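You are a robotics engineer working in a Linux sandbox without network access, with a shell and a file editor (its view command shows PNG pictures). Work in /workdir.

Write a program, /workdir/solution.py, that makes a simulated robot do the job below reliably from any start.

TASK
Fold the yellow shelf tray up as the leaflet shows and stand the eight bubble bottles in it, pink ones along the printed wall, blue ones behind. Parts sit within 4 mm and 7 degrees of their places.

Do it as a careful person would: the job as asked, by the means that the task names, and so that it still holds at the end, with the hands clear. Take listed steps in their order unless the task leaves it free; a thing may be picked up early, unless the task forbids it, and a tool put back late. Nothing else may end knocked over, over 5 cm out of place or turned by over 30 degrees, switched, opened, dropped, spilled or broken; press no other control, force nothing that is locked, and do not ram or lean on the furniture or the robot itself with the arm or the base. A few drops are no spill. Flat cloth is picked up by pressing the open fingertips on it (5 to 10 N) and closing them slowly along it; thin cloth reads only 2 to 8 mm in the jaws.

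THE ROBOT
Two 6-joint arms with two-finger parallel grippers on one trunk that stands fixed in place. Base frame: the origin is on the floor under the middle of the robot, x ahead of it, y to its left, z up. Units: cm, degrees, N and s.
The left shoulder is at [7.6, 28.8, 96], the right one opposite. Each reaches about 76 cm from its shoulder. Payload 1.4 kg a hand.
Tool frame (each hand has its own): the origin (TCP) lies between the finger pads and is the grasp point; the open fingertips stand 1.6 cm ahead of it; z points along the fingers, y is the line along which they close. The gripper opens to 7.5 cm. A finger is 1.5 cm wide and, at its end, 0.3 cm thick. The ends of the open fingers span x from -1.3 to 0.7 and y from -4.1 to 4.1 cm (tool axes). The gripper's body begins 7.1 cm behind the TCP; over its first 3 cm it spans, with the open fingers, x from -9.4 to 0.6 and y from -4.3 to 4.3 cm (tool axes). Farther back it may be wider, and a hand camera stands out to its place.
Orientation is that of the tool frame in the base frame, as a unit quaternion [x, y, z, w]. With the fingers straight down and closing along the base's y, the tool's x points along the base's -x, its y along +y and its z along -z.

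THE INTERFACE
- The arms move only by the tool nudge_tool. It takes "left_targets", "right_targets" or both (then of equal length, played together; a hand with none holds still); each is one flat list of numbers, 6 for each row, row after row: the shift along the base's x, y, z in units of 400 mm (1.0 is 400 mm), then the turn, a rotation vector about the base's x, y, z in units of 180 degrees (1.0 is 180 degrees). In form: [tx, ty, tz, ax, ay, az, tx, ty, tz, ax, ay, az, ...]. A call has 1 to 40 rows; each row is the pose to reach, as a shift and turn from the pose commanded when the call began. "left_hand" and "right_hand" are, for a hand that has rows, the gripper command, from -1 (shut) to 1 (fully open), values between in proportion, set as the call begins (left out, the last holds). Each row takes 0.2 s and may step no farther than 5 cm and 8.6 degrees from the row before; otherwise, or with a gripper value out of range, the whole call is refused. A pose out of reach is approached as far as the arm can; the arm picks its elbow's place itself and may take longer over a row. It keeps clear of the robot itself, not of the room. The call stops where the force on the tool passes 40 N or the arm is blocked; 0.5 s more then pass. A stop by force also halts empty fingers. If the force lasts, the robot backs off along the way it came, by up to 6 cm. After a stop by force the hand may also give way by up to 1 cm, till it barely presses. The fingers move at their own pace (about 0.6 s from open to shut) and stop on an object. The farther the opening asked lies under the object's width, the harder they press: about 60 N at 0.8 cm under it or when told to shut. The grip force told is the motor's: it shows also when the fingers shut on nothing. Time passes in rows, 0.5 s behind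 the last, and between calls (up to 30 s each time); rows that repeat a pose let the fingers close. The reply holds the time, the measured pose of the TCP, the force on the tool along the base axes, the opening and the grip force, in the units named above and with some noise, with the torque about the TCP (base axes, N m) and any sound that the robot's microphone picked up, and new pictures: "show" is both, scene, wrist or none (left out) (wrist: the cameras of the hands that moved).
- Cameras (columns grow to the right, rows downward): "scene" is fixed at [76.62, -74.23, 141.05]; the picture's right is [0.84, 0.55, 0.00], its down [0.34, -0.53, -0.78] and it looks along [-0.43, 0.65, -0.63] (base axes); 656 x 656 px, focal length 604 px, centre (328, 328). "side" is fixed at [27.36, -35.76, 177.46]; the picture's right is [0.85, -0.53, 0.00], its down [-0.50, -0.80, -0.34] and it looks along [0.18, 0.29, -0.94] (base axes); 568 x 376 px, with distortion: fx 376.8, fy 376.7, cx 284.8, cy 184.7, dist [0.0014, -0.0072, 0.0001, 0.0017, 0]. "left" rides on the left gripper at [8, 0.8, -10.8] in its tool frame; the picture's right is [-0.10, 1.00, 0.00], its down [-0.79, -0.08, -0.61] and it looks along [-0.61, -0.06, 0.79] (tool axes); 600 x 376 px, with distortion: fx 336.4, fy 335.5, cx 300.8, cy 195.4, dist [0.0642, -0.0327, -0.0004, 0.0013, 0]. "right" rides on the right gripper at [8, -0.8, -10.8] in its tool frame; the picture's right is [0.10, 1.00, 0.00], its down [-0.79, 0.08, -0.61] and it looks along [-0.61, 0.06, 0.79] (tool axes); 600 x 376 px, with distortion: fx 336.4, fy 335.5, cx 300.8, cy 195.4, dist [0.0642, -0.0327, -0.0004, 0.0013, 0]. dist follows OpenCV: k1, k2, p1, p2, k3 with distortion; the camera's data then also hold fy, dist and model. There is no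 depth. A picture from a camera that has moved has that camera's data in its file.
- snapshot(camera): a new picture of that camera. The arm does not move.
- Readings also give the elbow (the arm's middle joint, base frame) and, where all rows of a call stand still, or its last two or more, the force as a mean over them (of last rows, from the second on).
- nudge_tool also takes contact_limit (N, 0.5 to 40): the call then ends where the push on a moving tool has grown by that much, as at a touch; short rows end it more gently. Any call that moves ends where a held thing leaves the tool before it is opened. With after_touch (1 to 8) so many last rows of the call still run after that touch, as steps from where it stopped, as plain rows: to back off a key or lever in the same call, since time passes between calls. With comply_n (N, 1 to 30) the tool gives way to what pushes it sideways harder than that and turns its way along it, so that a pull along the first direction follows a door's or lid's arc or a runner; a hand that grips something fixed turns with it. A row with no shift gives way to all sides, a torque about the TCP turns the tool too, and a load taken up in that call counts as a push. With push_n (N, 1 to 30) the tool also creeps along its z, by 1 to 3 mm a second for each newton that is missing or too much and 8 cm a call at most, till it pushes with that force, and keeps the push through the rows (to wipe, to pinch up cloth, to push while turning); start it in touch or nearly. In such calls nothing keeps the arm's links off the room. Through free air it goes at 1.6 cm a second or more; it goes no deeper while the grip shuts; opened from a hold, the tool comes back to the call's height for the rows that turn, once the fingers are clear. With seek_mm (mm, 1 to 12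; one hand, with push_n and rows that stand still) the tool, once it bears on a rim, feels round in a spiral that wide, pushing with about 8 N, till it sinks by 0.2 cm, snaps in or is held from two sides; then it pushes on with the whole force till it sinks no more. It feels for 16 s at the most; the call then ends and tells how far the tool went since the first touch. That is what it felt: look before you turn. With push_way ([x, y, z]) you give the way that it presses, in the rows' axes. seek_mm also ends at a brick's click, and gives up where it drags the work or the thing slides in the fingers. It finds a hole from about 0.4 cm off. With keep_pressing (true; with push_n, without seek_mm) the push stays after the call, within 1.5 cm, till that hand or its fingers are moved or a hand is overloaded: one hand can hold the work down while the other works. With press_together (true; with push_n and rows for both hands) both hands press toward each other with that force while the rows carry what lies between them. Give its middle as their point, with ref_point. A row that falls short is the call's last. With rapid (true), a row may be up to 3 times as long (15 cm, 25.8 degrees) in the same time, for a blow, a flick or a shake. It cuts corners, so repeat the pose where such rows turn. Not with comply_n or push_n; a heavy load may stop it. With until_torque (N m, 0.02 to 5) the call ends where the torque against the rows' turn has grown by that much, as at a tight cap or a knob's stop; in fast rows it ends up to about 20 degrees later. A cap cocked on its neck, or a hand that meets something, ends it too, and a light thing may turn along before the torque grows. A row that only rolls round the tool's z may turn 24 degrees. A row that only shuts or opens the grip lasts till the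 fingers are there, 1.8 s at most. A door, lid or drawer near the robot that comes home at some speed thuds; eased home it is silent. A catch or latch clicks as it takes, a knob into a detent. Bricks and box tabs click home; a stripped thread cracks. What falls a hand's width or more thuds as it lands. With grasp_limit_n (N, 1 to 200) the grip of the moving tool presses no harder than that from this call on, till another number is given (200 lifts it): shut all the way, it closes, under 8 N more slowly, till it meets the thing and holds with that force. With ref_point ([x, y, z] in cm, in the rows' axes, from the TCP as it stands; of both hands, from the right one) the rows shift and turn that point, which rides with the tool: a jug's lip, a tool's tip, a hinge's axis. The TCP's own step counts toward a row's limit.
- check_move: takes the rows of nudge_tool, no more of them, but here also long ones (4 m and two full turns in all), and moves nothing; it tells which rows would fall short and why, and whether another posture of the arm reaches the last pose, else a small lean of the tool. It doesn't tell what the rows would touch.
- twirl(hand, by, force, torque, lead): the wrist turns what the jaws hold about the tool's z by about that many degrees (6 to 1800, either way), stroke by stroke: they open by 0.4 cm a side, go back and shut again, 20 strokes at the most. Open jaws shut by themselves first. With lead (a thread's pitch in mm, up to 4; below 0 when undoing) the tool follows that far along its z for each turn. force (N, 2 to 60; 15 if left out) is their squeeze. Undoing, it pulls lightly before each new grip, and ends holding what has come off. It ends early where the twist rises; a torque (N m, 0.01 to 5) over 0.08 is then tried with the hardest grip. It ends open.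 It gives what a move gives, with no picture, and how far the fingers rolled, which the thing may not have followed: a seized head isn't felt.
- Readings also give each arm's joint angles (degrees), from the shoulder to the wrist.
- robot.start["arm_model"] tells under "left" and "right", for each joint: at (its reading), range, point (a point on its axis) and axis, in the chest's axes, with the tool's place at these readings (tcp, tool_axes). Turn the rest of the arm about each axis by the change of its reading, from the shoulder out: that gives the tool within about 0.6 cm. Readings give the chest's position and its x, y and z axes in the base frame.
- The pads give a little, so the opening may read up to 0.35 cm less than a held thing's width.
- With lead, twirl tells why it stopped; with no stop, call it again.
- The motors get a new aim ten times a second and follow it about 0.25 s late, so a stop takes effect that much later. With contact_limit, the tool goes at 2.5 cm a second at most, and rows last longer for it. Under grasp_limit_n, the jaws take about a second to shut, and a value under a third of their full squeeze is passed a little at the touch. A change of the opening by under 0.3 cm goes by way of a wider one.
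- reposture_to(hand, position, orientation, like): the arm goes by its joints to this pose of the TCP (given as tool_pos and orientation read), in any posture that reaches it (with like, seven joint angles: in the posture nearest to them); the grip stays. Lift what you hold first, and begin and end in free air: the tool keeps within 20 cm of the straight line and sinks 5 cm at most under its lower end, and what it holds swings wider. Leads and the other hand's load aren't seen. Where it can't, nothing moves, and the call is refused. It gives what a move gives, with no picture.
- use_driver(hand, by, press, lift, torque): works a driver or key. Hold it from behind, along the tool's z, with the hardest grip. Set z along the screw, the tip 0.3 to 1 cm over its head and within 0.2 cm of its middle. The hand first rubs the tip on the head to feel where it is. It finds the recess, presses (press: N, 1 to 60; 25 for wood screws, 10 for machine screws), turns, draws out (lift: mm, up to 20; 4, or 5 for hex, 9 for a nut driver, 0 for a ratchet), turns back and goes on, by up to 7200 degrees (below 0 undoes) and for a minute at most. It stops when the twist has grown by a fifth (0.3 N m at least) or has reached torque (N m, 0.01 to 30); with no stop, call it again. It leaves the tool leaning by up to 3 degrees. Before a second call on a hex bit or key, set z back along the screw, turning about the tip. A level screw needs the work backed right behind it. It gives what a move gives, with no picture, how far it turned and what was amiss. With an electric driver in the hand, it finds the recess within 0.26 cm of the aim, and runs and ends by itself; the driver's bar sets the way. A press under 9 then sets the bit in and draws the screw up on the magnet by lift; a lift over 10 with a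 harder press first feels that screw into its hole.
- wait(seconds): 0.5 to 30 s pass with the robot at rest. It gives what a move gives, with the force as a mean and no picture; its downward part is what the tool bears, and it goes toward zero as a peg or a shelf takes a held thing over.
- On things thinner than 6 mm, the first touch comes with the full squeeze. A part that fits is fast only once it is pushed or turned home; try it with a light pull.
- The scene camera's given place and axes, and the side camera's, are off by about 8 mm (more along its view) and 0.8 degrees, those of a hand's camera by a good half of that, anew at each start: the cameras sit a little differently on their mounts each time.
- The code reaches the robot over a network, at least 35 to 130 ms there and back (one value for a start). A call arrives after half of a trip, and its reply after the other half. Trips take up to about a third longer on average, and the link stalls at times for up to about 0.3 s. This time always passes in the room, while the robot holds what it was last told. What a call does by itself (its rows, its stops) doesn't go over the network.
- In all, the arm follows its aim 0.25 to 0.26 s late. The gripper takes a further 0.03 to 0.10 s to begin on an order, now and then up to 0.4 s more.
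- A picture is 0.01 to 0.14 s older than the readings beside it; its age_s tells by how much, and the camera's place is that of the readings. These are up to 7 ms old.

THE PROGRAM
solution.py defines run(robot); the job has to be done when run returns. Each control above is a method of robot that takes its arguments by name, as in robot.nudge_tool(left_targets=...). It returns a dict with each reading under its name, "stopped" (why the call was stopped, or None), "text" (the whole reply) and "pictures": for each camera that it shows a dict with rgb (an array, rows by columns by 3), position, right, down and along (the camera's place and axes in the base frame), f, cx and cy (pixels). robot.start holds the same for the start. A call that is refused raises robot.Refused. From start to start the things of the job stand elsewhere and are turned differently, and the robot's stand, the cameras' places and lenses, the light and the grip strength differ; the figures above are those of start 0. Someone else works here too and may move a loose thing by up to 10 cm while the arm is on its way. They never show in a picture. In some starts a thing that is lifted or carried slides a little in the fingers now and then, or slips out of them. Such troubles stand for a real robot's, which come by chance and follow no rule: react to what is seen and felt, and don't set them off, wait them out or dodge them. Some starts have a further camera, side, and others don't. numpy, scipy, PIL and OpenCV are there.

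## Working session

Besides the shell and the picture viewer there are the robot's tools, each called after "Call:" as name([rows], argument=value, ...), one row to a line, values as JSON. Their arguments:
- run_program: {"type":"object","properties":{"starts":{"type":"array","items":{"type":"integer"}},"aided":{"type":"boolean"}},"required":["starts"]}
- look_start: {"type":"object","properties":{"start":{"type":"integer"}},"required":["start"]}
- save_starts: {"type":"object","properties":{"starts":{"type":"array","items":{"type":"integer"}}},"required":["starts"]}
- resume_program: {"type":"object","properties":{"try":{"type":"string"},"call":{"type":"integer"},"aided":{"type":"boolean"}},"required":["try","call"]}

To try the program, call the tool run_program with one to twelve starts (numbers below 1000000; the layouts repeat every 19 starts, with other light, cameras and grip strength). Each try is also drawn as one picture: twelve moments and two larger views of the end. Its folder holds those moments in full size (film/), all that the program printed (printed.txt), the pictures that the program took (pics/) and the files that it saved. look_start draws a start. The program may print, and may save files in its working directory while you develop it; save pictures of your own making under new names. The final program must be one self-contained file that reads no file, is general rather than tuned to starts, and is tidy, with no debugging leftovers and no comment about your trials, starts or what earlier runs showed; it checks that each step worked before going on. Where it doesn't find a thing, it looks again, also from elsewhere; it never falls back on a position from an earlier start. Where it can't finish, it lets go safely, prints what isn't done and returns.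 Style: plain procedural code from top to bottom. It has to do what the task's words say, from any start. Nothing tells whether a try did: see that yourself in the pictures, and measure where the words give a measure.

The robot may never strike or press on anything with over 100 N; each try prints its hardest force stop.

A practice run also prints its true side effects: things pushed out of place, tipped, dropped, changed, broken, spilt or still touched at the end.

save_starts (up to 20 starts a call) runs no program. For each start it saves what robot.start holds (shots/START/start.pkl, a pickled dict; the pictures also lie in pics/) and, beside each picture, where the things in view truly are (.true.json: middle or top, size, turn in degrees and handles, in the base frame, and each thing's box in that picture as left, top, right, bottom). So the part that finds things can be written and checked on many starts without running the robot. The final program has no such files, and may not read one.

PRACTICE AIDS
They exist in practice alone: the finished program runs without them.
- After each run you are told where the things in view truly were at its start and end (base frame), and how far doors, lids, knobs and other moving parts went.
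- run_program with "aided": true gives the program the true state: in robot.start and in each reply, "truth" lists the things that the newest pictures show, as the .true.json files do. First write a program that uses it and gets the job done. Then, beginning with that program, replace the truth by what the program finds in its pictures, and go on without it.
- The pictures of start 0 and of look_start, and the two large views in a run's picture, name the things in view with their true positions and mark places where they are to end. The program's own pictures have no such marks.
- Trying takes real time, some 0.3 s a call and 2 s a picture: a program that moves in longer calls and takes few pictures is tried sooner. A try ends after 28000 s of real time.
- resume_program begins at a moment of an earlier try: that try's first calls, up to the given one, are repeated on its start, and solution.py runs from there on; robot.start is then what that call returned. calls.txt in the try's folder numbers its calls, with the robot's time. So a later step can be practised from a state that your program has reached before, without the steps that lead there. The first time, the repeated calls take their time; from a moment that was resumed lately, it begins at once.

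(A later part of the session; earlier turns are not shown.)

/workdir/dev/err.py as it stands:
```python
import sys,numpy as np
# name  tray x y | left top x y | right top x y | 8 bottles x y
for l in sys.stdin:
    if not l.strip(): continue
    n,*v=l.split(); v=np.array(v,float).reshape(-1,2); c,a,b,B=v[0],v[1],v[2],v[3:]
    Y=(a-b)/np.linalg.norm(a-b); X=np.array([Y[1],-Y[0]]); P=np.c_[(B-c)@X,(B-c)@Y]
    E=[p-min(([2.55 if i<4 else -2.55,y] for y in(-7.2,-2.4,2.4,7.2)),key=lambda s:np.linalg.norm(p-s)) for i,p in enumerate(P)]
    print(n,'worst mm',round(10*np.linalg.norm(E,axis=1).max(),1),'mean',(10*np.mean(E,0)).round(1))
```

View /workdir/dev/last_110.png

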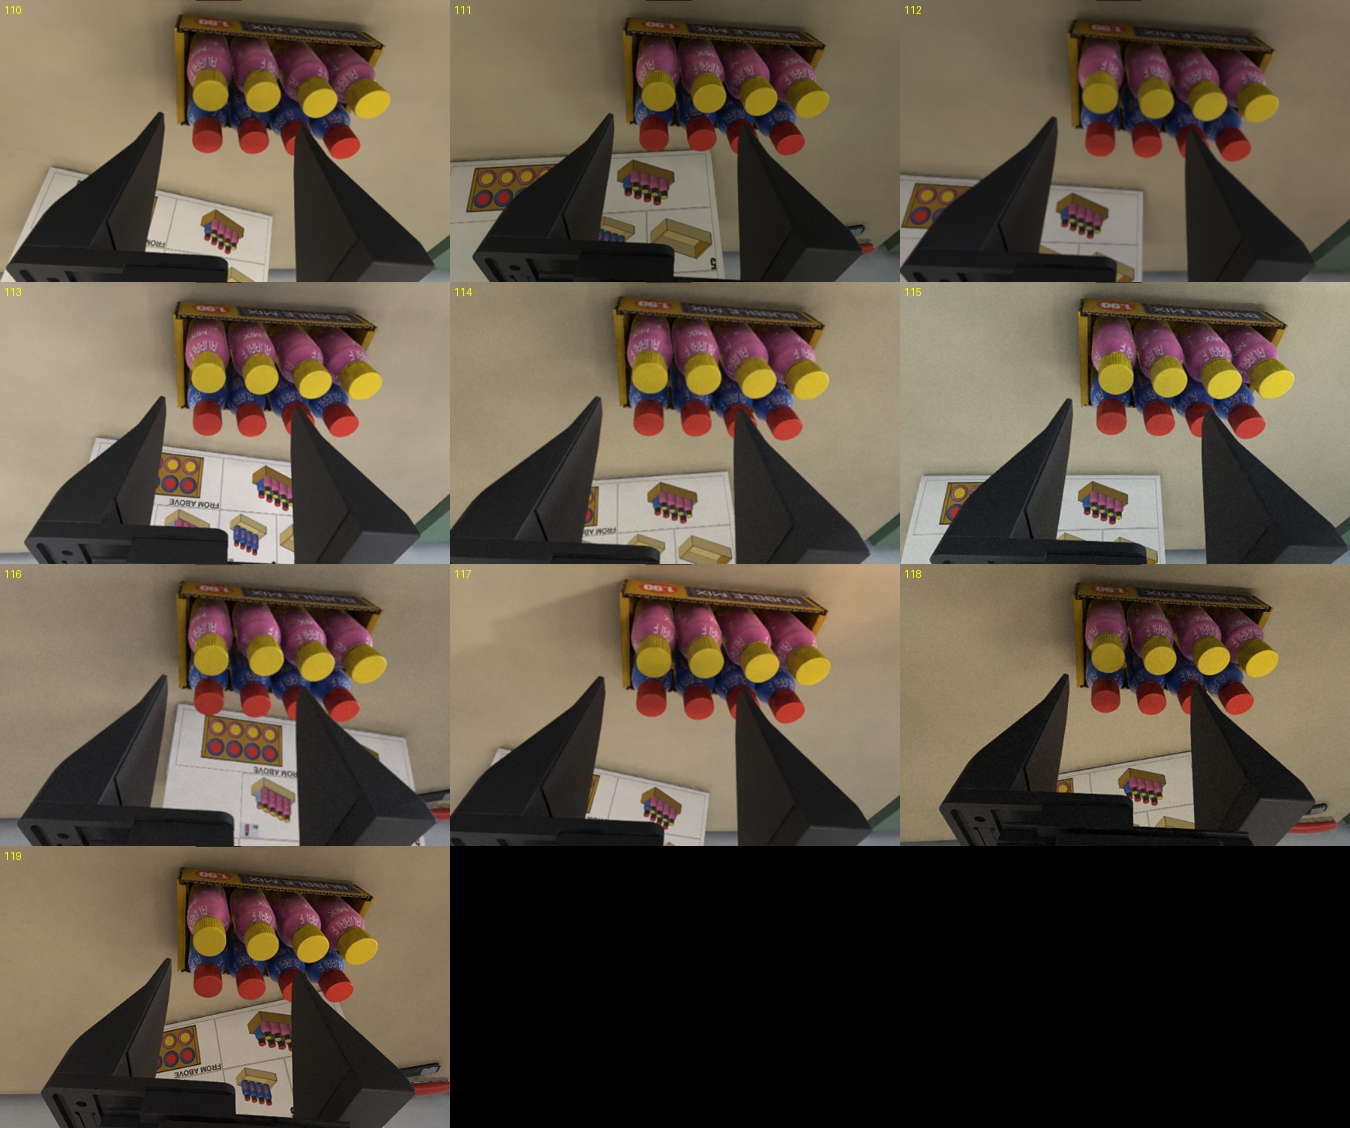

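Call:
run_program(starts=[120,121,122,123,124,125,126,127,128])

```text
start 120: the program ran to its end; ended at 1444 s after 874 calls; force stops 0; side effects: none; picture: runs/140_start120/film.png
truly, at the start (base frame, cm): yellow shelf tray middle [41.6, -8.6, 74.1], turned -94.0 degrees; small bubble bottle middle [33.7, 24.2, 79.9], turned -27.0 degrees; small bubble bottle middle [31.3, -30.0, 79.9], turned 11.0 degrees; small bubble bottle middle [31.7, 32.2, 79.9], turned -132.0 degrees; small bubble bottle middle [32.2, -43.9, 79.9], turned -48.0 degrees; small bubble bottle middle [46.5, -34.3, 79.9], turned -44.0 degrees; small bubble bottle middle [56.8, 24.8, 79.9], turned 75.0 degrees; small bubble bottle middle [44.2, -43.7, 79.9], turned 5.0 degrees; small bubble bottle middle [43.2, 23.1, 79.9], turned 45.0 degrees; yellow shelf tray right front ear middle [32.9, -20.6, 74.1], turned to 0.0 degrees (shut 90.0, open 0.0); yellow shelf tray right wall top middle [40.5, -24.4, 74.1], turned to -0.0 degrees (shut 90.0, open 0.0); yellow shelf tray right outer wall middle [40.7, -21.6, 74.1], turned to 0.0 degrees (shut 90.0, open 0.0); yellow shelf tray right inner wall middle [40.3, -27.1, 74.1], turned to -0.0 degrees (shut 90.0, open 0.0); yellow shelf tray front wall middle [33.7, -8.0, 74.1], turned to -0.0 degrees (shut 90.0, open 0.0); yellow shelf tray right back ear middle [48.4, -21.7, 74.1], turned to -0.0 degrees (shut 90.0, open 0.0); yellow shelf tray back wall middle [49.5, -9.2, 74.1], turned to -0.0 degrees (shut 90.0, open 0.0)
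truly, at the end (base frame, cm): yellow shelf tray middle [42.0, 1.7, 74.1], turned -91.0 degrees; small bubble bottle middle [44.6, 4.0, 80.2], turned -15.0 degrees; small bubble bottle middle [44.5, -0.6, 80.2], turned 12.0 degrees; small bubble bottle middle [44.6, 8.7, 80.2], turned -138.0 degrees; small bubble bottle middle [44.6, -5.4, 80.2], turned -19.0 degrees; small bubble bottle middle [39.5, -0.7, 80.2], turned -36.0 degrees; small bubble bottle middle [39.7, 8.9, 80.2], turned 80.0 degrees; small bubble bottle middle [39.5, -5.5, 80.2], turned 25.0 degrees; small bubble bottle middle [39.6, 4.1, 80.2], turned 54.0 degrees; yellow shelf tray left wall top middle [42.2, 11.9, 79.0], turned to 90.5 degrees (shut 90.0, open 0.0); yellow shelf tray left front ear middle [39.0, 11.9, 76.5], turned to 89.4 degrees (shut 90.0, open 0.0); yellow shelf tray left outer wall middle [42.2, 12.3, 76.6], turned to 89.4 degrees (shut 90.0, open 0.0); yellow shelf tray left inner wall middle [42.1, 11.5, 76.6], turned to 88.7 degrees (shut 90.0, open 0.0); yellow shelf tray left back ear middle [45.4, 11.9, 76.6], turned to 89.4 degrees (shut 90.0, open 0.0); yellow shelf tray right wall top middle [41.9, -8.5, 79.0], turned to 92.5 degrees (shut 90.0, open 0.0); yellow shelf tray right front ear middle [38.8, -8.5, 76.5], turned to 89.4 degrees (shut 90.0, open 0.0)
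truly, parts that move: yellow shelf tray right front ear turns from 90 (shut) to 0 (open) degrees: 0 at the start, -17.9 to 152.3 on the way, 89.4 at the end; yellow shelf tray right wall top turns from 90 (shut) to 0 (open) degrees: -0 at the start, -0.1 to 98.4 on the way, 92.5 at the end; yellow shelf tray right outer wall turns from 90 (shut) to 0 (open) degrees: 0 at the start, 0 to 90.5 on the way, 89.4 at the end; yellow shelf tray right inner wall turns from 90 (shut) to 0 (open) degrees: -0 at the start, -0 to 107.1 on the way, 86.7 at the end; yellow shelf tray front wall turns from 90 (shut) to 0 (open) degrees: -0 at the start, -0 to 144.5 on the way, 88.6 at the end; yellow shelf tray right back ear turns from 90 (shut) to 0 (open) degrees: -0 at the start, -22.8 to 140.6 on the way, 89.4 at the end; yellow shelf tray back wall turns from 90 (shut) to 0 (open) degrees: -0 at the start, -0 to 146.4 on the way, 86.6 at the end; yellow shelf tray left inner wall turns from 90 (shut) to 0 (open) degrees: -0 at the start, -0 to 107.9 on the way, 88.7 at the end

start 121: the program ran to its end; ended at 1438 s after 870 calls; force stops 0; side effects: none; picture: runs/140_start121/film.png
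truly, at the start (base frame, cm): yellow shelf tray middle [37.9, 13.0, 74.1], turned -66.0 degrees; small bubble bottle middle [26.8, 35.5, 79.9], turned 19.0 degrees; small bubble bottle middle [32.6, -17.4, 79.9], turned -2.0 degrees; small bubble bottle middle [34.9, 52.3, 79.9], turned 23.0 degrees; small bubble bottle middle [28.8, -27.5, 79.9], turned 76.0 degrees; small bubble bottle middle [45.3, -17.2, 79.9], turned -61.0 degrees; small bubble bottle middle [29.7, 42.5, 79.9], turned -13.0 degrees; small bubble bottle middle [49.4, -33.4, 79.9], turned 26.0 degrees; small bubble bottle middle [46.8, 42.5, 79.9], turned -63.0 degrees; yellow shelf tray left inner wall middle [30.3, 29.9, 74.1], turned to -0.0 degrees (shut 90.0, open 0.0); yellow shelf tray left wall top middle [31.5, 27.4, 74.1], turned to -0.0 degrees (shut 90.0, open 0.0); yellow shelf tray left outer wall middle [32.6, 24.8, 74.1], turned to 0.0 degrees (shut 90.0, open 0.0); yellow shelf tray left front ear middle [25.7, 21.3, 74.1], turned to -0.0 degrees (shut 90.0, open 0.0); yellow shelf tray right inner wall middle [45.4, -4.0, 74.1], turned to -0.0 degrees (shut 90.0, open 0.0); yellow shelf tray left back ear middle [39.9, 27.6, 74.1], turned to 0.0 degrees (shut 90.0, open 0.0); yellow shelf tray right front ear middle [35.8, -1.7, 74.1], turned to 0.0 degrees (shut 90.0, open 0.0)
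truly, at the end (base frame, cm): yellow shelf tray middle [40.5, 2.2, 74.1], turned -90.0 degrees; small bubble bottle middle [43.0, 4.6, 80.2], turned 3.0 degrees; small bubble bottle middle [43.1, -0.2, 80.2], turned -26.0 degrees; small bubble bottle middle [42.8, 9.3, 80.2], turned -15.0 degrees; small bubble bottle middle [43.0, -5.0, 80.2], turned 70.0 degrees; small bubble bottle middle [38.0, -4.9, 80.2], turned -78.0 degrees; small bubble bottle middle [37.9, 4.7, 80.2], turned -41.0 degrees; small bubble bottle middle [38.0, -0.3, 80.2], turned 32.0 degrees; small bubble bottle middle [37.9, 9.3, 80.2], turned -80.0 degrees; yellow shelf tray left wall top middle [40.5, 12.4, 79.0], turned to 92.5 degrees (shut 90.0, open 0.0); yellow shelf tray left front ear middle [37.3, 12.4, 76.5], turned to 89.4 degrees (shut 90.0, open 0.0); yellow shelf tray left outer wall middle [40.5, 12.8, 76.6], turned to 89.4 degrees (shut 90.0, open 0.0); yellow shelf tray left inner wall middle [40.5, 12.0, 76.6], turned to 86.7 degrees (shut 90.0, open 0.0); yellow shelf tray left back ear middle [43.6, 12.4, 76.5], turned to 89.4 degrees (shut 90.0, open 0.0); yellow shelf tray right wall top middle [40.5, -8.0, 79.1], turned to 87.8 degrees (shut 90.0, open 0.0); yellow shelf tray right front ear middle [37.4, -8.0, 76.5], turned to 89.4 degrees (shut 90.0, open 0.0)
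truly, parts that move: yellow shelf tray left inner wall turns from 90 (shut) to 0 (open) degrees: -0 at the start, -0 to 109.5 on the way, 86.7 at the end; yellow shelf tray left wall top turns from 90 (shut) to 0 (open) degrees: -0 at the start, -0 to 98.7 on the way, 92.5 at the end; yellow shelf tray left outer wall turns from 90 (shut) to 0 (open) degrees: 0 at the start, 0 to 90.6 on the way, 89.4 at the end; yellow shelf tray left front ear turns from 90 (shut) to 0 (open) degrees: -0 at the start, -14.4 to 147.1 on the way, 89.4 at the end; yellow shelf tray right inner wall turns from 90 (shut) to 0 (open) degrees: -0 at the start, -0 to 110.6 on the way, 91.3 at the end; yellow shelf tray left back ear turns from 90 (shut) to 0 (open) degrees: 0 at the start, -25.2 to 160.4 on the way, 89.4 at the end; yellow shelf tray right front ear turns from 90 (shut) to 0 (open) degrees: 0 at the start, -1.3 to 147.1 on the way, 89.4 at the end; yellow shelf tray front wall turns from 90 (shut) to 0 (open) degrees: -0 at the start, -0 to 143.3 on the way, 89.1 at the end

start 122: the program ran to its end; ended at 1450 s after 855 calls; force stops 0; side effects: none; picture: runs/140_start122/film.png
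truly, at the start (base frame, cm): yellow shelf tray middle [46.4, 6.6, 74.1], turned -59.0 degrees; small bubble bottle middle [33.0, 31.6, 79.9], turned 6.0 degrees; small bubble bottle middle [31.6, -22.3, 79.9], turned -3.0 degrees; small bubble bottle middle [38.5, 44.4, 79.9], turned 45.0 degrees; small bubble bottle middle [39.1, -37.4, 79.9], turned 22.0 degrees; small bubble bottle middle [50.3, -22.1, 79.9], turned -1.0 degrees; small bubble bottle middle [55.3, 23.5, 79.9], turned 30.0 degrees; small bubble bottle middle [48.8, -37.5, 79.9], turned 111.0 degrees; small bubble bottle middle [46.1, 32.1, 79.9], turned -146.0 degrees; yellow shelf tray left inner wall middle [36.7, 22.4, 74.1], turned to -0.0 degrees (shut 90.0, open 0.0); lane divider middle [45.6, -80.9, 80.5], turned -90.0 degrees; yellow shelf tray left wall top middle [38.1, 20.1, 74.1], turned to -0.0 degrees (shut 90.0, open 0.0); lane divider middle [45.6, -83.6, 80.5], turned -90.0 degrees; yellow shelf tray left outer wall middle [39.6, 17.7, 74.1], turned to 0.0 degrees (shut 90.0, open 0.0); yellow shelf tray left back ear middle [46.4, 21.4, 74.1], turned to 0.0 degrees (shut 90.0, open 0.0); lane divider middle [45.6, -86.3, 80.5], turned -90.0 degrees
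truly, at the end (base frame, cm): yellow shelf tray middle [41.0, 1.6, 74.1], turned -90.0 degrees; small bubble bottle middle [43.6, 4.0, 80.2], turned 1.0 degrees; small bubble bottle middle [43.5, -0.8, 80.2], turned -19.0 degrees; small bubble bottle middle [43.4, 8.7, 80.2], turned 20.0 degrees; small bubble bottle middle [43.5, -5.5, 80.2], turned 36.0 degrees; small bubble bottle middle [38.6, -5.4, 80.2], turned -10.0 degrees; small bubble bottle middle [38.5, 8.8, 80.2], turned 36.0 degrees; small bubble bottle middle [38.5, -0.9, 80.2], turned 122.0 degrees; small bubble bottle middle [38.3, 4.0, 80.2], turned -150.0 degrees; yellow shelf tray left wall top middle [40.9, 11.9, 79.0], turned to 91.6 degrees (shut 90.0, open 0.0); yellow shelf tray left front ear middle [37.8, 11.8, 76.5], turned to 89.4 degrees (shut 90.0, open 0.0); yellow shelf tray left outer wall middle [40.9, 12.2, 76.6], turned to 89.4 degrees (shut 90.0, open 0.0); yellow shelf tray left inner wall middle [40.9, 11.5, 76.6], turned to 87.6 degrees (shut 90.0, open 0.0); yellow shelf tray right wall top middle [41.0, -8.6, 79.0], turned to 90.0 degrees (shut 90.0, open 0.0); yellow shelf tray left back ear middle [44.2, 11.9, 76.6], turned to 89.4 degrees (shut 90.0, open 0.0); yellow shelf tray right front ear middle [37.9, -8.6, 76.5], turned to 89.4 degrees (shut 90.0, open 0.0)
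truly, parts that move: yellow shelf tray left inner wall turns from 90 (shut) to 0 (open) degrees: -0 at the start, -0 to 111.8 on the way, 87.6 at the end; yellow shelf tray left wall top turns from 90 (shut) to 0 (open) degrees: -0 at the start, -0.1 to 98.1 on the way, 91.6 at the end; yellow shelf tray left outer wall turns from 90 (shut) to 0 (open) degrees: 0 at the start, 0 to 90.5 on the way, 89.4 at the end; yellow shelf tray left back ear turns from 90 (shut) to 0 (open) degrees: 0 at the start, -22.5 to 142.9 on the way, 89.4 at the end; yellow shelf tray left front ear turns from 90 (shut) to 0 (open) degrees: -0 at the start, -17.8 to 153.6 on the way, 89.4 at the end; yellow shelf tray right front ear turns from 90 (shut) to 0 (open) degrees: 0 at the start, -6.5 to 150.6 on the way, 89.4 at the end; yellow shelf tray front wall turns from 90 (shut) to 0 (open) degrees: -0 at the start, -0 to 144.4 on the way, 88.7 at the end; yellow shelf tray back wall turns from 90 (shut) to 0 (open) degrees: -0 at the start, -0 to 146.2 on the way, 86.1 at the end

start 123: the program ran to its end; ended at 1470 s after 871 calls; force stops 1, the hardest at 40 N; side effects: none; picture: runs/140_start123/film.png
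truly, at the start (base frame, cm): yellow shelf tray middle [48.9, 0.3, 74.1], turned -76.0 degrees; small bubble bottle middle [35.4, 29.1, 79.9], turned -3.0 degrees; small bubble bottle middle [41.8, -23.0, 79.9], turned 3.0 degrees; small bubble bottle middle [38.8, 36.5, 79.9], turned 11.0 degrees; small bubble bottle middle [40.8, -36.7, 79.9], turned 61.0 degrees; small bubble bottle middle [62.1, -27.0, 79.9], turned -52.0 degrees; small bubble bottle middle [60.6, 34.0, 79.9], turned -2.0 degrees; small bubble bottle middle [47.8, -36.8, 79.9], turned -11.0 degrees; small bubble bottle middle [62.8, 43.2, 79.9], turned -23.0 degrees; lane divider middle [50.6, -80.9, 80.5], turned -90.0 degrees; lane divider middle [50.6, -83.6, 80.5], turned -90.0 degrees; lane divider middle [50.6, -86.3, 80.5], turned -90.0 degrees; divider holder middle [50.6, -85.0, 75.3], turned 0.0 degrees; yellow shelf tray left inner wall middle [44.3, 18.3, 74.1], turned to -0.0 degrees (shut 90.0, open 0.0); yellow shelf tray right front ear middle [44.6, -13.8, 74.1], turned to 0.0 degrees (shut 90.0, open 0.0); yellow shelf tray right inner wall middle [53.6, -17.6, 74.1], turned to -0.0 degrees (shut 90.0, open 0.0)
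truly, at the end (base frame, cm): yellow shelf tray middle [41.9, 2.2, 74.1], turned -89.0 degrees; small bubble bottle middle [44.4, 4.5, 80.2], turned -2.0 degrees; small bubble bottle middle [44.6, -0.2, 80.2], turned -6.0 degrees; small bubble bottle middle [44.4, 9.3, 80.2], turned 0.0 degrees; small bubble bottle middle [44.5, -5.0, 80.2], turned 74.0 degrees; small bubble bottle middle [39.3, -0.2, 80.2], turned -53.0 degrees; small bubble bottle middle [39.4, 4.5, 80.2], turned -6.0 degrees; small bubble bottle middle [39.4, -5.1, 80.2], turned 1.0 degrees; small bubble bottle middle [39.3, 9.3, 80.2], turned -37.0 degrees; yellow shelf tray left wall top middle [41.8, 12.4, 79.0], turned to 91.2 degrees (shut 90.0, open 0.0); yellow shelf tray left front ear middle [38.7, 12.4, 76.5], turned to 89.4 degrees (shut 90.0, open 0.0); yellow shelf tray left outer wall middle [41.8, 12.7, 76.6], turned to 89.4 degrees (shut 90.0, open 0.0); yellow shelf tray left inner wall middle [41.8, 12.0, 76.6], turned to 88.0 degrees (shut 90.0, open 0.0); yellow shelf tray left back ear middle [45.1, 12.4, 76.6], turned to 89.4 degrees (shut 90.0, open 0.0); yellow shelf tray right wall top middle [42.0, -8.0, 79.0], turned to 93.3 degrees (shut 90.0, open 0.0); yellow shelf tray right front ear middle [38.9, -8.1, 76.5], turned to 89.4 degrees (shut 90.0, open 0.0)
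truly, parts that move: yellow shelf tray left inner wall turns from 90 (shut) to 0 (open) degrees: -0 at the start, -0 to 111.1 on the way, 88 at the end; yellow shelf tray right front ear turns from 90 (shut) to 0 (open) degrees: 0 at the start, -5.6 to 146.9 on the way, 89.4 at the end; yellow shelf tray right inner wall turns from 90 (shut) to 0 (open) degrees: -0 at the start, -0 to 109.5 on the way, 85.8 at the end; yellow shelf tray left wall top turns from 90 (shut) to 0 (open) degrees: -0 at the start, -0.1 to 98.9 on the way, 91.2 at the end; yellow shelf tray left front ear turns from 90 (shut) to 0 (open) degrees: -0 at the start, -16.8 to 153 on the way, 89.4 at the end; yellow shelf tray left outer wall turns from 90 (shut) to 0 (open) degrees: 0 at the start, 0 to 90.6 on the way, 89.4 at the end; yellow shelf tray right wall top turns from 90 (shut) to 0 (open) degrees: -0 at the start, -0 to 98.4 on the way, 93.3 at the end; yellow shelf tray front wall turns from 90 (shut) to 0 (open) degrees: -0 at the start, -0 to 144.2 on the way, 89 at the end

start 124: the program ran to its end; ended at 1497 s after 896 calls; force stops 0; side effects: none; picture: runs/140_start124/film.png
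truly, at the start (base frame, cm): yellow shelf tray middle [49.1, 4.1, 74.1], turned -86.0 degrees; small bubble bottle middle [36.8, 25.4, 79.9], turned 18.0 degrees; small bubble bottle middle [41.9, -31.2, 79.9], turned 53.0 degrees; small bubble bottle middle [38.8, 34.8, 79.9], turned 44.0 degrees; small bubble bottle middle [36.4, -41.8, 79.9], turned -65.0 degrees; small bubble bottle middle [52.5, -32.3, 79.9], turned -9.0 degrees; small bubble bottle middle [55.2, 22.7, 79.9], turned 23.0 degrees; small bubble bottle middle [56.1, -44.7, 79.9], turned -21.0 degrees; small bubble bottle middle [61.7, 42.1, 79.9], turned -4.0 degrees; yellow shelf tray left inner wall middle [47.7, 22.6, 74.1], turned to -0.0 degrees (shut 90.0, open 0.0); lane divider middle [50.6, -85.9, 80.5], turned -90.0 degrees; yellow shelf tray left front ear middle [40.4, 16.1, 74.1], turned to -0.0 degrees (shut 90.0, open 0.0); yellow shelf tray left wall top middle [47.9, 19.9, 74.1], turned to -0.0 degrees (shut 90.0, open 0.0); lane divider middle [50.6, -88.7, 80.5], turned -90.0 degrees; yellow shelf tray left outer wall middle [48.1, 17.1, 74.1], turned to 0.0 degrees (shut 90.0, open 0.0)
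truly, at the end (base frame, cm): yellow shelf tray middle [42.5, 0.8, 74.1], turned -91.0 degrees; small bubble bottle middle [45.1, 3.1, 80.2], turned 25.0 degrees; small bubble bottle middle [44.9, -1.8, 80.2], turned 55.0 degrees; small bubble bottle middle [45.1, 7.9, 80.2], turned 34.0 degrees; small bubble bottle middle [45.0, -6.4, 80.2], turned -44.0 degrees; small bubble bottle middle [40.0, -1.7, 80.2], turned -8.0 degrees; small bubble bottle middle [40.1, 3.0, 80.2], turned 30.0 degrees; small bubble bottle middle [39.7, -6.5, 80.2], turned -4.0 degrees; small bubble bottle middle [40.0, 8.0, 80.2], turned -18.0 degrees; yellow shelf tray left wall top middle [42.6, 11.0, 79.0], turned to 89.3 degrees (shut 90.0, open 0.0); yellow shelf tray left front ear middle [39.4, 11.0, 76.5], turned to 89.4 degrees (shut 90.0, open 0.0); yellow shelf tray left outer wall middle [42.6, 11.3, 76.6], turned to 89.4 degrees (shut 90.0, open 0.0); yellow shelf tray right wall top middle [42.4, -9.5, 79.0], turned to 92.1 degrees (shut 90.0, open 0.0); yellow shelf tray right front ear middle [39.2, -9.4, 76.5], turned to 89.4 degrees (shut 90.0, open 0.0); yellow shelf tray left inner wall middle [42.6, 10.6, 76.6], turned to 89.9 degrees (shut 90.0, open 0.0); yellow shelf tray right outer wall middle [42.4, -9.8, 76.6], turned to 89.4 degrees (shut 90.0, open 0.0)
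truly, parts that move: yellow shelf tray left inner wall turns from 90 (shut) to 0 (open) degrees: -0 at the start, -0 to 105.9 on the way, 89.9 at the end; yellow shelf tray left front ear turns from 90 (shut) to 0 (open) degrees: -0 at the start, -17.2 to 150.4 on the way, 89.4 at the end; yellow shelf tray left wall top turns from 90 (shut) to 0 (open) degrees: -0 at the start, -0 to 98.8 on the way, 89.3 at the end; yellow shelf tray left outer wall turns from 90 (shut) to 0 (open) degrees: 0 at the start, 0 to 90.5 on the way, 89.4 at the end; yellow shelf tray right front ear turns from 90 (shut) to 0 (open) degrees: 0 at the start, -5.9 to 151.6 on the way, 89.4 at the end; yellow shelf tray right inner wall turns from 90 (shut) to 0 (open) degrees: -0 at the start, -0 to 107.4 on the way, 87 at the end; yellow shelf tray right wall top turns from 90 (shut) to 0 (open) degrees: -0 at the start, -0 to 98.5 on the way, 92.1 at the end; yellow shelf tray front wall turns from 90 (shut) to 0 (open) degrees: -0 at the start, -0 to 144.2 on the way, 87.8 at the end

start 125: the program ran to its end; ended at 1531 s after 925 calls; force stops 0; side effects: none; picture: runs/140_start125/film.png
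truly, at the start (base frame, cm): yellow shelf tray middle [43.7, -1.5, 74.1], turned -105.0 degrees; small bubble bottle middle [32.7, 19.4, 79.9], turned 21.0 degrees; small bubble bottle middle [32.0, -34.3, 79.9], turned -4.0 degrees; small bubble bottle middle [31.1, 29.7, 79.9], turned 30.0 degrees; small bubble bottle middle [37.9, -46.6, 79.9], turned 53.0 degrees; small bubble bottle middle [57.1, -29.0, 79.9], turned -21.0 degrees; small bubble bottle middle [41.6, 21.9, 79.9], turned 159.0 degrees; small bubble bottle middle [57.2, -39.9, 79.9], turned -14.0 degrees; small bubble bottle middle [44.8, 28.5, 79.9], turned 1.0 degrees; yellow shelf tray left front ear middle [39.4, 12.6, 74.1], turned to -0.0 degrees (shut 90.0, open 0.0); yellow shelf tray front wall middle [36.1, 0.5, 74.1], turned to -0.0 degrees (shut 90.0, open 0.0); yellow shelf tray left outer wall middle [47.0, 11.1, 74.1], turned to 0.0 degrees (shut 90.0, open 0.0); yellow shelf tray left wall top middle [47.7, 13.8, 74.1], turned to -0.0 degrees (shut 90.0, open 0.0); yellow shelf tray left inner wall middle [48.4, 16.4, 74.1], turned to -0.0 degrees (shut 90.0, open 0.0); yellow shelf tray right front ear middle [33.0, -11.7, 74.1], turned to 0.0 degrees (shut 90.0, open 0.0); yellow shelf tray left back ear middle [54.4, 8.7, 74.1], turned to 0.0 degrees (shut 90.0, open 0.0)
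truly, at the end (base frame, cm): yellow shelf tray middle [41.2, 2.1, 74.1], turned -89.0 degrees; small bubble bottle middle [43.5, 9.3, 80.2], turned 42.0 degrees; small bubble bottle middle [43.7, -0.2, 80.2], turned 7.0 degrees; small bubble bottle middle [43.8, 4.6, 80.2], turned 30.0 degrees; small bubble bottle middle [43.7, -5.0, 80.2], turned 82.0 degrees; small bubble bottle middle [38.7, -0.3, 80.2], turned -20.0 degrees; small bubble bottle middle [38.6, 9.3, 80.2], turned 172.0 degrees; small bubble bottle middle [38.5, -5.2, 80.2], turned 0.0 degrees; small bubble bottle middle [38.5, 4.5, 80.2], turned 2.0 degrees; yellow shelf tray left wall top middle [41.1, 12.4, 79.1], turned to 88.8 degrees (shut 90.0, open 0.0); yellow shelf tray left front ear middle [37.9, 12.3, 76.5], turned to 89.4 degrees (shut 90.0, open 0.0); yellow shelf tray left outer wall middle [41.0, 12.7, 76.6], turned to 89.4 degrees (shut 90.0, open 0.0); yellow shelf tray left inner wall middle [41.1, 12.0, 76.7], turned to 90.4 degrees (shut 90.0, open 0.0); yellow shelf tray left back ear middle [44.3, 12.4, 76.6], turned to 89.4 degrees (shut 90.0, open 0.0); yellow shelf tray right wall top middle [41.3, -8.1, 79.0], turned to 90.0 degrees (shut 90.0, open 0.0); yellow shelf tray right front ear middle [38.1, -8.1, 76.5], turned to 89.4 degrees (shut 90.0, open 0.0)
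truly, parts that move: yellow shelf tray left front ear turns from 90 (shut) to 0 (open) degrees: -0 at the start, -5.6 to 153 on the way, 89.4 at the end; yellow shelf tray front wall turns from 90 (shut) to 0 (open) degrees: -0 at the start, -0 to 144.1 on the way, 88.6 at the end; yellow shelf tray left outer wall turns from 90 (shut) to 0 (open) degrees: 0 at the start, 0 to 90.6 on the way, 89.4 at the end; yellow shelf tray left wall top turns from 90 (shut) to 0 (open) degrees: -0 at the start, -0 to 98.1 on the way, 88.8 at the end; yellow shelf tray left inner wall turns from 90 (shut) to 0 (open) degrees: -0 at the start, -0.1 to 106.7 on the way, 90.4 at the end; yellow shelf tray right front ear turns from 90 (shut) to 0 (open) degrees: 0 at the start, -16.9 to 151.8 on the way, 89.4 at the end; yellow shelf tray left back ear turns from 90 (shut) to 0 (open) degrees: 0 at the start, -9.7 to 142.5 on the way, 89.4 at the end; yellow shelf tray right inner wall turns from 90 (shut) to 0 (open) degrees: -0 at the start, -0 to 107.3 on the way, 89.2 at the end

start 126: the program ran to its end; ended at 1422 s after 848 calls; force stops 0; side effects: none; picture: runs/140_start126/film.png
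truly, at the start (base frame, cm): yellow shelf tray middle [41.3, 5.9, 74.1], turned -96.0 degrees; small bubble bottle middle [30.9, 36.8, 79.9], turned -14.0 degrees; small bubble bottle middle [32.9, -22.4, 79.9], turned -9.0 degrees; small bubble bottle middle [32.3, 43.9, 79.9], turned 5.0 degrees; small bubble bottle middle [36.4, -37.4, 79.9], turned 78.0 degrees; small bubble bottle middle [43.8, -26.0, 79.9], turned 88.0 degrees; small bubble bottle middle [38.5, 32.4, 79.9], turned 24.0 degrees; small bubble bottle middle [57.7, -31.5, 79.9], turned -5.0 degrees; small bubble bottle middle [56.7, 45.2, 79.9], turned 160.0 degrees; yellow shelf tray right front ear middle [32.2, -5.7, 74.1], turned to 0.0 degrees (shut 90.0, open 0.0); yellow shelf tray right inner wall middle [39.2, -12.5, 74.1], turned to -0.0 degrees (shut 90.0, open 0.0); yellow shelf tray right wall top middle [39.5, -9.8, 74.1], turned to -0.0 degrees (shut 90.0, open 0.0); yellow shelf tray right outer wall middle [39.8, -7.0, 74.1], turned to 0.0 degrees (shut 90.0, open 0.0); yellow shelf tray left front ear middle [35.0, 19.3, 74.1], turned to -0.0 degrees (shut 90.0, open 0.0); yellow shelf tray right back ear middle [47.6, -7.4, 74.1], turned to -0.0 degrees (shut 90.0, open 0.0); yellow shelf tray left wall top middle [43.1, 21.6, 74.1], turned to -0.0 degrees (shut 90.0, open 0.0)
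truly, at the end (base frame, cm): yellow shelf tray middle [41.0, 1.4, 74.1], turned -90.0 degrees; small bubble bottle middle [43.6, 3.7, 80.2], turned -31.0 degrees; small bubble bottle middle [43.5, -5.7, 80.2], turned -25.0 degrees; small bubble bottle middle [43.5, 8.5, 80.2], turned -24.0 degrees; small bubble bottle middle [43.4, -1.1, 80.2], turned 91.0 degrees; small bubble bottle middle [38.4, -1.0, 80.2], turned 83.0 degrees; small bubble bottle middle [38.4, 3.9, 80.2], turned 19.0 degrees; small bubble bottle middle [38.4, -5.8, 80.2], turned -2.0 degrees; small bubble bottle middle [38.5, 8.6, 80.2], turned 141.0 degrees; yellow shelf tray left wall top middle [41.0, 11.6, 79.0], turned to 92.0 degrees (shut 90.0, open 0.0); yellow shelf tray left front ear middle [37.8, 11.6, 76.5], turned to 89.4 degrees (shut 90.0, open 0.0); yellow shelf tray left outer wall middle [41.0, 11.9, 76.6], turned to 89.4 degrees (shut 90.0, open 0.0); yellow shelf tray left inner wall middle [41.0, 11.2, 76.6], turned to 87.1 degrees (shut 90.0, open 0.0); yellow shelf tray right wall top middle [40.9, -8.8, 79.0], turned to 93.4 degrees (shut 90.0, open 0.0); yellow shelf tray right front ear middle [37.7, -8.8, 76.5], turned to 89.4 degrees (shut 90.0, open 0.0); yellow shelf tray left back ear middle [44.1, 11.6, 76.5], turned to 89.5 degrees (shut 90.0, open 0.0)
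truly, parts that move: yellow shelf tray right front ear turns from 90 (shut) to 0 (open) degrees: 0 at the start, -16.7 to 148.5 on the way, 89.4 at the end; yellow shelf tray right inner wall turns from 90 (shut) to 0 (open) degrees: -0 at the start, -0 to 107.4 on the way, 85.7 at the end; yellow shelf tray right wall top turns from 90 (shut) to 0 (open) degrees: -0 at the start, -0 to 98.8 on the way, 93.4 at the end; yellow shelf tray right outer wall turns from 90 (shut) to 0 (open) degrees: 0 at the start, 0 to 90.6 on the way, 89.4 at the end; yellow shelf tray left front ear turns from 90 (shut) to 0 (open) degrees: -0 at the start, -5.4 to 148.4 on the way, 89.4 at the end; yellow shelf tray right back ear turns from 90 (shut) to 0 (open) degrees: -0 at the start, -22.3 to 158.9 on the way, 89.5 at the end; yellow shelf tray left wall top turns from 90 (shut) to 0 (open) degrees: -0 at the start, -0 to 98.4 on the way, 92 at the end; yellow shelf tray left inner wall turns from 90 (shut) to 0 (open) degrees: -0 at the start, -0 to 111.6 on the way, 87.1 at the end

start 127: the program ran to its end; ended at 1507 s after 925 calls; force stops 1, the hardest at 40 N; side effects: none; picture: runs/140_start127/film.png
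truly, at the start (base frame, cm): yellow shelf tray middle [36.8, 2.6, 74.1], turned -97.0 degrees; small bubble bottle middle [22.1, 28.5, 79.9], turned 174.0 degrees; small bubble bottle middle [23.3, -21.9, 79.9], turned 23.0 degrees; small bubble bottle middle [25.0, 42.1, 79.9], turned 6.0 degrees; small bubble bottle middle [24.1, -30.9, 79.9], turned 80.0 degrees; small bubble bottle middle [39.7, -32.1, 79.9], turned 12.0 degrees; small bubble bottle middle [44.0, 31.3, 79.9], turned 16.0 degrees; small bubble bottle middle [30.8, -37.1, 79.9], turned 7.0 degrees; small bubble bottle middle [30.7, 27.5, 79.9], turned 150.0 degrees; yellow shelf tray left front ear middle [30.6, 16.0, 74.1], turned to -0.0 degrees (shut 90.0, open 0.0); yellow shelf tray left outer wall middle [38.4, 15.5, 74.1], turned to 0.0 degrees (shut 90.0, open 0.0); yellow shelf tray left wall top middle [38.7, 18.2, 74.1], turned to -0.0 degrees (shut 90.0, open 0.0); yellow shelf tray front wall middle [28.9, 3.5, 74.1], turned to -0.0 degrees (shut 90.0, open 0.0); yellow shelf tray left inner wall middle [39.0, 21.0, 74.1], turned to -0.0 degrees (shut 90.0, open 0.0); yellow shelf tray right inner wall middle [34.6, -15.8, 74.1], turned to -0.0 degrees (shut 90.0, open 0.0); yellow shelf tray left back ear middle [46.0, 14.1, 74.1], turned to 0.0 degrees (shut 90.0, open 0.0)
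truly, at the end (base frame, cm): yellow shelf tray middle [39.6, 1.6, 74.1], turned -91.0 degrees; small bubble bottle middle [42.2, 3.9, 80.2], turned 178.0 degrees; small bubble bottle middle [42.1, -0.9, 80.2], turned 25.0 degrees; small bubble bottle middle [42.2, 8.8, 80.2], turned -28.0 degrees; small bubble bottle middle [42.1, -5.7, 80.2], turned 82.0 degrees; small bubble bottle middle [36.9, -0.9, 80.2], turned 16.0 degrees; small bubble bottle middle [37.2, 8.7, 80.2], turned 12.0 degrees; small bubble bottle middle [37.0, -5.6, 80.2], turned 24.0 degrees; small bubble bottle middle [37.0, 4.0, 80.2], turned 155.0 degrees; yellow shelf tray left wall top middle [39.7, 11.8, 79.1], turned to 85.7 degrees (shut 90.0, open 0.0); yellow shelf tray left front ear middle [36.5, 11.8, 76.5], turned to 89.4 degrees (shut 90.0, open 0.0); yellow shelf tray left outer wall middle [39.7, 12.1, 76.6], turned to 89.4 degrees (shut 90.0, open 0.0); yellow shelf tray left inner wall middle [39.7, 11.4, 76.7], turned to 93.4 degrees (shut 90.0, open 0.0); yellow shelf tray left back ear middle [42.9, 11.7, 76.6], turned to 89.4 degrees (shut 90.0, open 0.0); yellow shelf tray right wall top middle [39.5, -8.7, 79.0], turned to 90.3 degrees (shut 90.0, open 0.0); yellow shelf tray right front ear middle [36.3, -8.6, 76.5], turned to 89.4 degrees (shut 90.0, open 0.0)
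truly, parts that move: yellow shelf tray left front ear turns from 90 (shut) to 0 (open) degrees: -0 at the start, -16.2 to 150.5 on the way, 89.4 at the end; yellow shelf tray left outer wall turns from 90 (shut) to 0 (open) degrees: 0 at the start, 0 to 90.5 on the way, 89.4 at the end; yellow shelf tray left wall top turns from 90 (shut) to 0 (open) degrees: -0 at the start, -0 to 98.7 on the way, 85.7 at the end; yellow shelf tray front wall turns from 90 (shut) to 0 (open) degrees: -0 at the start, -0 to 143.8 on the way, 88.5 at the end; yellow shelf tray left inner wall turns from 90 (shut) to 0 (open) degrees: -0 at the start, -0 to 111.8 on the way, 93.4 at the end; yellow shelf tray right inner wall turns from 90 (shut) to 0 (open) degrees: -0 at the start, -0 to 111.7 on the way, 88.9 at the end; yellow shelf tray left back ear turns from 90 (shut) to 0 (open) degrees: 0 at the start, -20.4 to 149.2 on the way, 89.4 at the end; yellow shelf tray right wall top turns from 90 (shut) to 0 (open) degrees: -0 at the start, -0 to 94.4 on the way, 90.3 at the end

start 128: the program ran to its end; ended at 1624 s after 963 calls; force stops 1, the hardest at 40 N; side effects: none; picture: runs/140_start128/film.png
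truly, at the start (base frame, cm): yellow shelf tray middle [36.7, 7.4, 74.1], turned -78.0 degrees; small bubble bottle middle [33.3, 34.7, 79.9], turned 3.0 degrees; small bubble bottle middle [26.6, -20.0, 79.9], turned 32.0 degrees; small bubble bottle middle [27.5, 41.5, 79.9], turned 152.0 degrees; small bubble bottle middle [31.0, -33.0, 79.9], turned 67.0 degrees; small bubble bottle middle [34.7, -21.2, 79.9], turned -70.0 degrees; small bubble bottle middle [51.7, 29.9, 79.9], turned 14.0 degrees; small bubble bottle middle [49.3, -18.3, 79.9], turned -18.0 degrees; small bubble bottle middle [53.3, 49.0, 79.9], turned 21.0 degrees; yellow shelf tray left inner wall middle [32.7, 25.5, 74.1], turned to -0.0 degrees (shut 90.0, open 0.0); yellow shelf tray left wall top middle [33.3, 22.8, 74.1], turned to -0.0 degrees (shut 90.0, open 0.0); yellow shelf tray left outer wall middle [33.9, 20.1, 74.1], turned to 0.0 degrees (shut 90.0, open 0.0); yellow shelf tray left back ear middle [41.6, 21.4, 74.1], turned to 0.0 degrees (shut 90.0, open 0.0); yellow shelf tray left front ear middle [26.4, 18.0, 74.1], turned to -0.0 degrees (shut 90.0, open 0.0); yellow shelf tray right front ear middle [31.8, -6.5, 74.1], turned to 0.0 degrees (shut 90.0, open 0.0); yellow shelf tray right outer wall middle [39.5, -5.3, 74.1], turned to 0.0 degrees (shut 90.0, open 0.0)
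truly, at the end (base frame, cm): yellow shelf tray middle [40.9, 2.0, 74.1], turned -90.0 degrees; small bubble bottle middle [43.4, 4.3, 80.2], turned -8.0 degrees; small bubble bottle middle [43.4, -5.3, 80.2], turned 6.0 degrees; small bubble bottle middle [43.4, 9.1, 80.2], turned 124.0 degrees; small bubble bottle middle [43.4, -0.5, 80.2], turned 76.0 degrees; small bubble bottle middle [38.4, -0.4, 80.2], turned -86.0 degrees; small bubble bottle middle [38.3, 4.5, 80.2], turned 10.0 degrees; small bubble bottle middle [38.3, -5.4, 80.2], turned -32.0 degrees; small bubble bottle middle [38.4, 9.0, 80.2], turned -2.0 degrees; yellow shelf tray left wall top middle [40.8, 12.2, 79.0], turned to 92.7 degrees (shut 90.0, open 0.0); yellow shelf tray left front ear middle [37.6, 12.2, 76.5], turned to 89.4 degrees (shut 90.0, open 0.0); yellow shelf tray left outer wall middle [40.8, 12.5, 76.6], turned to 89.4 degrees (shut 90.0, open 0.0); yellow shelf tray left inner wall middle [40.8, 11.8, 76.6], turned to 86.5 degrees (shut 90.0, open 0.0); yellow shelf tray left back ear middle [44.0, 12.2, 76.6], turned to 89.4 degrees (shut 90.0, open 0.0); yellow shelf tray right wall top middle [40.9, -8.3, 79.1], turned to 86.2 degrees (shut 90.0, open 0.0); yellow shelf tray right front ear middle [37.8, -8.3, 76.5], turned to 89.4 degrees (shut 90.0, open 0.0)
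truly, parts that move: yellow shelf tray left inner wall turns from 90 (shut) to 0 (open) degrees: -0 at the start, -0.1 to 111 on the way, 86.5 at the end; yellow shelf tray left wall top turns from 90 (shut) to 0 (open) degrees: -0 at the start, -0.1 to 98.7 on the way, 92.7 at the end; yellow shelf tray left outer wall turns from 90 (shut) to 0 (open) degrees: 0 at the start, 0 to 90.6 on the way, 89.4 at the end; yellow shelf tray left back ear turns from 90 (shut) to 0 (open) degrees: 0 at the start, -22.5 to 157.5 on the way, 89.4 at the end; yellow shelf tray left front ear turns from 90 (shut) to 0 (open) degrees: -0 at the start, -18.6 to 154.5 on the way, 89.4 at the end; yellow shelf tray right front ear turns from 90 (shut) to 0 (open) degrees: 0 at the start, -7.3 to 147.3 on the way, 89.4 at the end; yellow shelf tray right outer wall turns from 90 (shut) to 0 (open) degrees: 0 at the start, 0 to 90.5 on the way, 89.4 at the end; yellow shelf tray right inner wall turns from 90 (shut) to 0 (open) degrees: -0 at the start, -0.1 to 110.1 on the way, 92.9 at the end
```

```bash
cd /workdir && ls runs/139_start111; head -5 runs/139_start111/calls.txt; for s in 110 111 112 113 114 115 116 117 118 119; do echo "== $s"; grep -iE "slip|left the|thud|drop|force on|40 N|blocked" runs/139_start$s/calls.txt | cut -c1-220 | head -8; done
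```

```text
calls.txt
film
film.png
pics
printed.txt
solution.py
1 1.6 s nudge_tool
2 2.8 s nudge_tool
3 3.5 s nudge_tool
4 5.8 s nudge_tool
5 6.5 s nudge_tool
== 110
== 111
== 112
== 113
== 114
== 115
== 116
== 117
== 118
== 119
```

```bash
cd /workdir && python3 dev/err.py <<'EOF'
120 42.0 1.7 42.2 11.9 41.9 -8.5 44.6 4.0 44.5 -0.6 44.6 8.7 44.6 -5.4 39.5 -0.7 39.7 8.9 39.5 -5.5 39.6 4.1
121 40.5 2.2 40.5 12.4 40.5 -8.0 43.0 4.6 43.1 -0.2 42.8 9.3 43.0 -5.0 38.0 -4.9 37.9 4.7 38.0 -0.3 37.9 9.3
122 41.0 1.6 40.9 11.9 41.0 -8.6 43.6 4.0 43.5 -0.8 43.4 8.7 43.5 -5.5 38.6 -5.4 38.5 8.8 38.5 -0.9 38.3 4.0
123 41.9 2.2 41.8 12.4 42.0 -8.0 44.4 4.5 44.6 -0.2 44.4 9.3 44.5 -5.0 39.3 -0.2 39.4 4.5 39.4 -5.1 39.3 9.3
124 42.5 0.8 42.6 11.0 42.4 -9.5 45.1 3.1 44.9 -1.8 45.1 7.9 45.0 -6.4 40.0 -1.7 40.1 3.0 39.7 -6.5 40.0 8.0
125 41.2 2.1 41.1 12.4 41.3 -8.1 43.5 9.3 43.7 -0.2 43.8 4.6 43.7 -5.0 38.7 -0.3 38.6 9.3 38.5 -5.2 38.5 4.5
126 41.0 1.4 41.0 11.6 40.9 -8.8 43.6 3.7 43.5 -5.7 43.5 8.5 43.4 -1.1 38.4 -1.0 38.4 3.9 38.4 -5.8 38.5 8.6
127 39.6 1.6 39.7 11.8 39.5 -8.7 42.2 3.9 42.1 -0.9 42.2 8.8 42.1 -5.7 36.9 -0.9 37.2 8.7 37.0 -5.6 37.0 4.0
128 40.9 2.0 40.8 12.2 40.9 -8.3 43.4 4.3 43.4 -5.3 43.4 9.1 43.4 -0.5 38.4 -0.4 38.3 4.5 38.3 -5.4 38.4 9.0
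EOF
cat runs/140_start12*/printed.txt | wc -c
cat runs/139_start11*/calls.txt runs/140_start12*/calls.txt | awk '{$1="";$2="";$3=""; print}' | sort | uniq -c | sort -rn | head
cmp solution.py runs/140_start128/solution.py && echo "solution.py is the tested file"
python3 - <<'EOF'
import glob, os
from PIL import Image, ImageDraw
tiles=[]
for s in range(120,129):
    fs=sorted(glob.glob(f'runs/140_start{s}/pics/*.png'), key=lambda f:int(os.path.basename(f).split('_')[0]))
    hand=[f for f in fs if 'left' in f or 'right' in f]
    im=Image.open(hand[-1]).convert('RGB').resize((450,282)); ImageDraw.Draw(im).text((4,4),str(s),fill=(255,255,0)); tiles.append(im)
W=Image.new('RGB',(450*3,282*3))
for i,t in enumerate(tiles): W.paste(t,((i%3)*450,(i//3)*282))
W.save('dev/last_120.png')
EOF
```

```text
120 worst mm 2.1 mean [ 0.8 -0.1]
121 worst mm 2.7 mean [-0.4 -0.1]
122 worst mm 2.4 mean [-0.1  0.1]
123 worst mm 1.3 mean [ 0.1 -0.6]
124 worst mm 2.6 mean [-0.1 -1. ]
125 worst mm 2.3 mean [-0.7  0.3]
126 worst mm 1.6 mean [-0.4 -0.1]
127 worst mm 1.8 mean [-0.1 -0.6]
128 worst mm 2.1 mean [-0.3 -0.9]
0
  16419    nudge_tool
    363    check_move
    283    reposture_to
    242    wait
solution.py is the tested file
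```

View /workdir/dev/last_120.png

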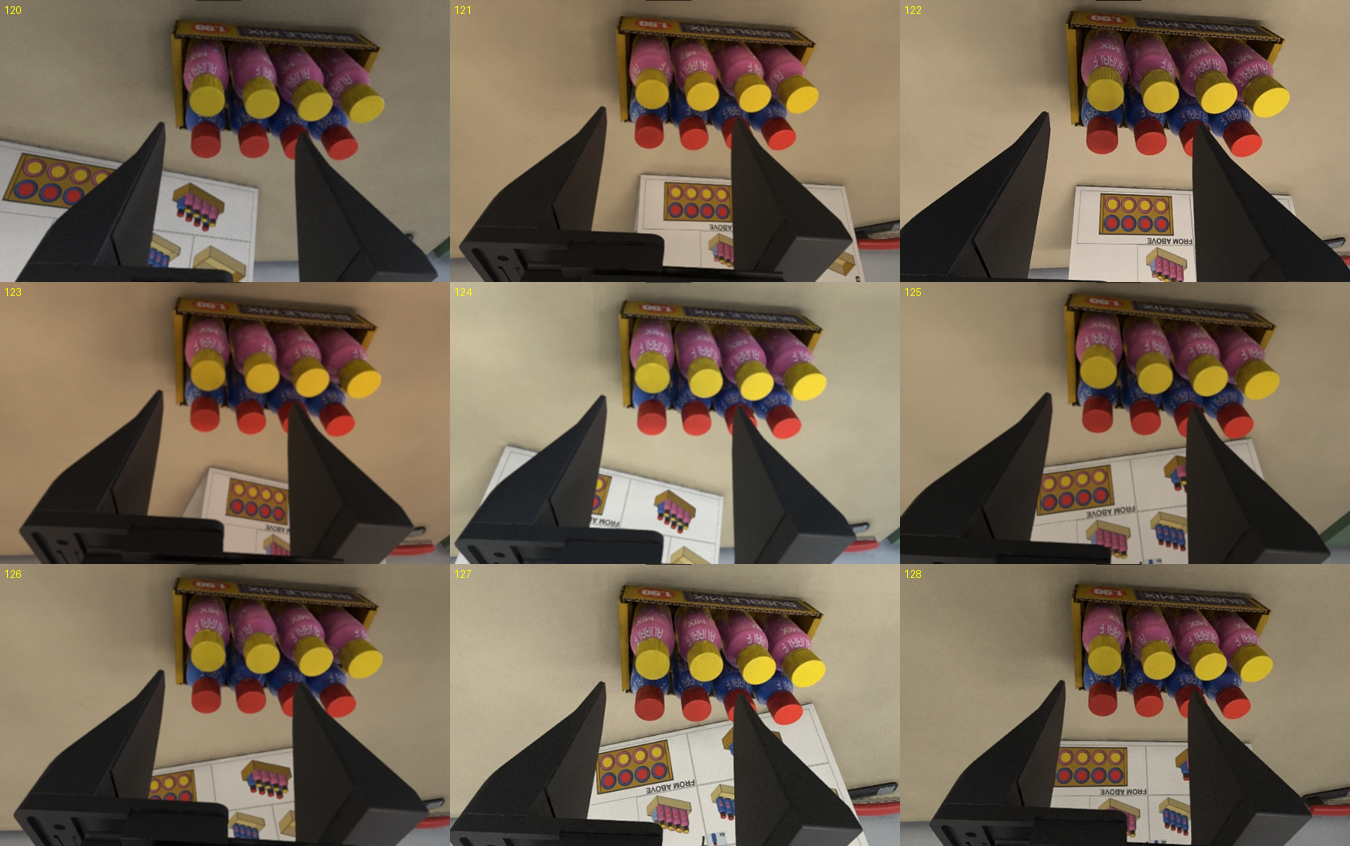

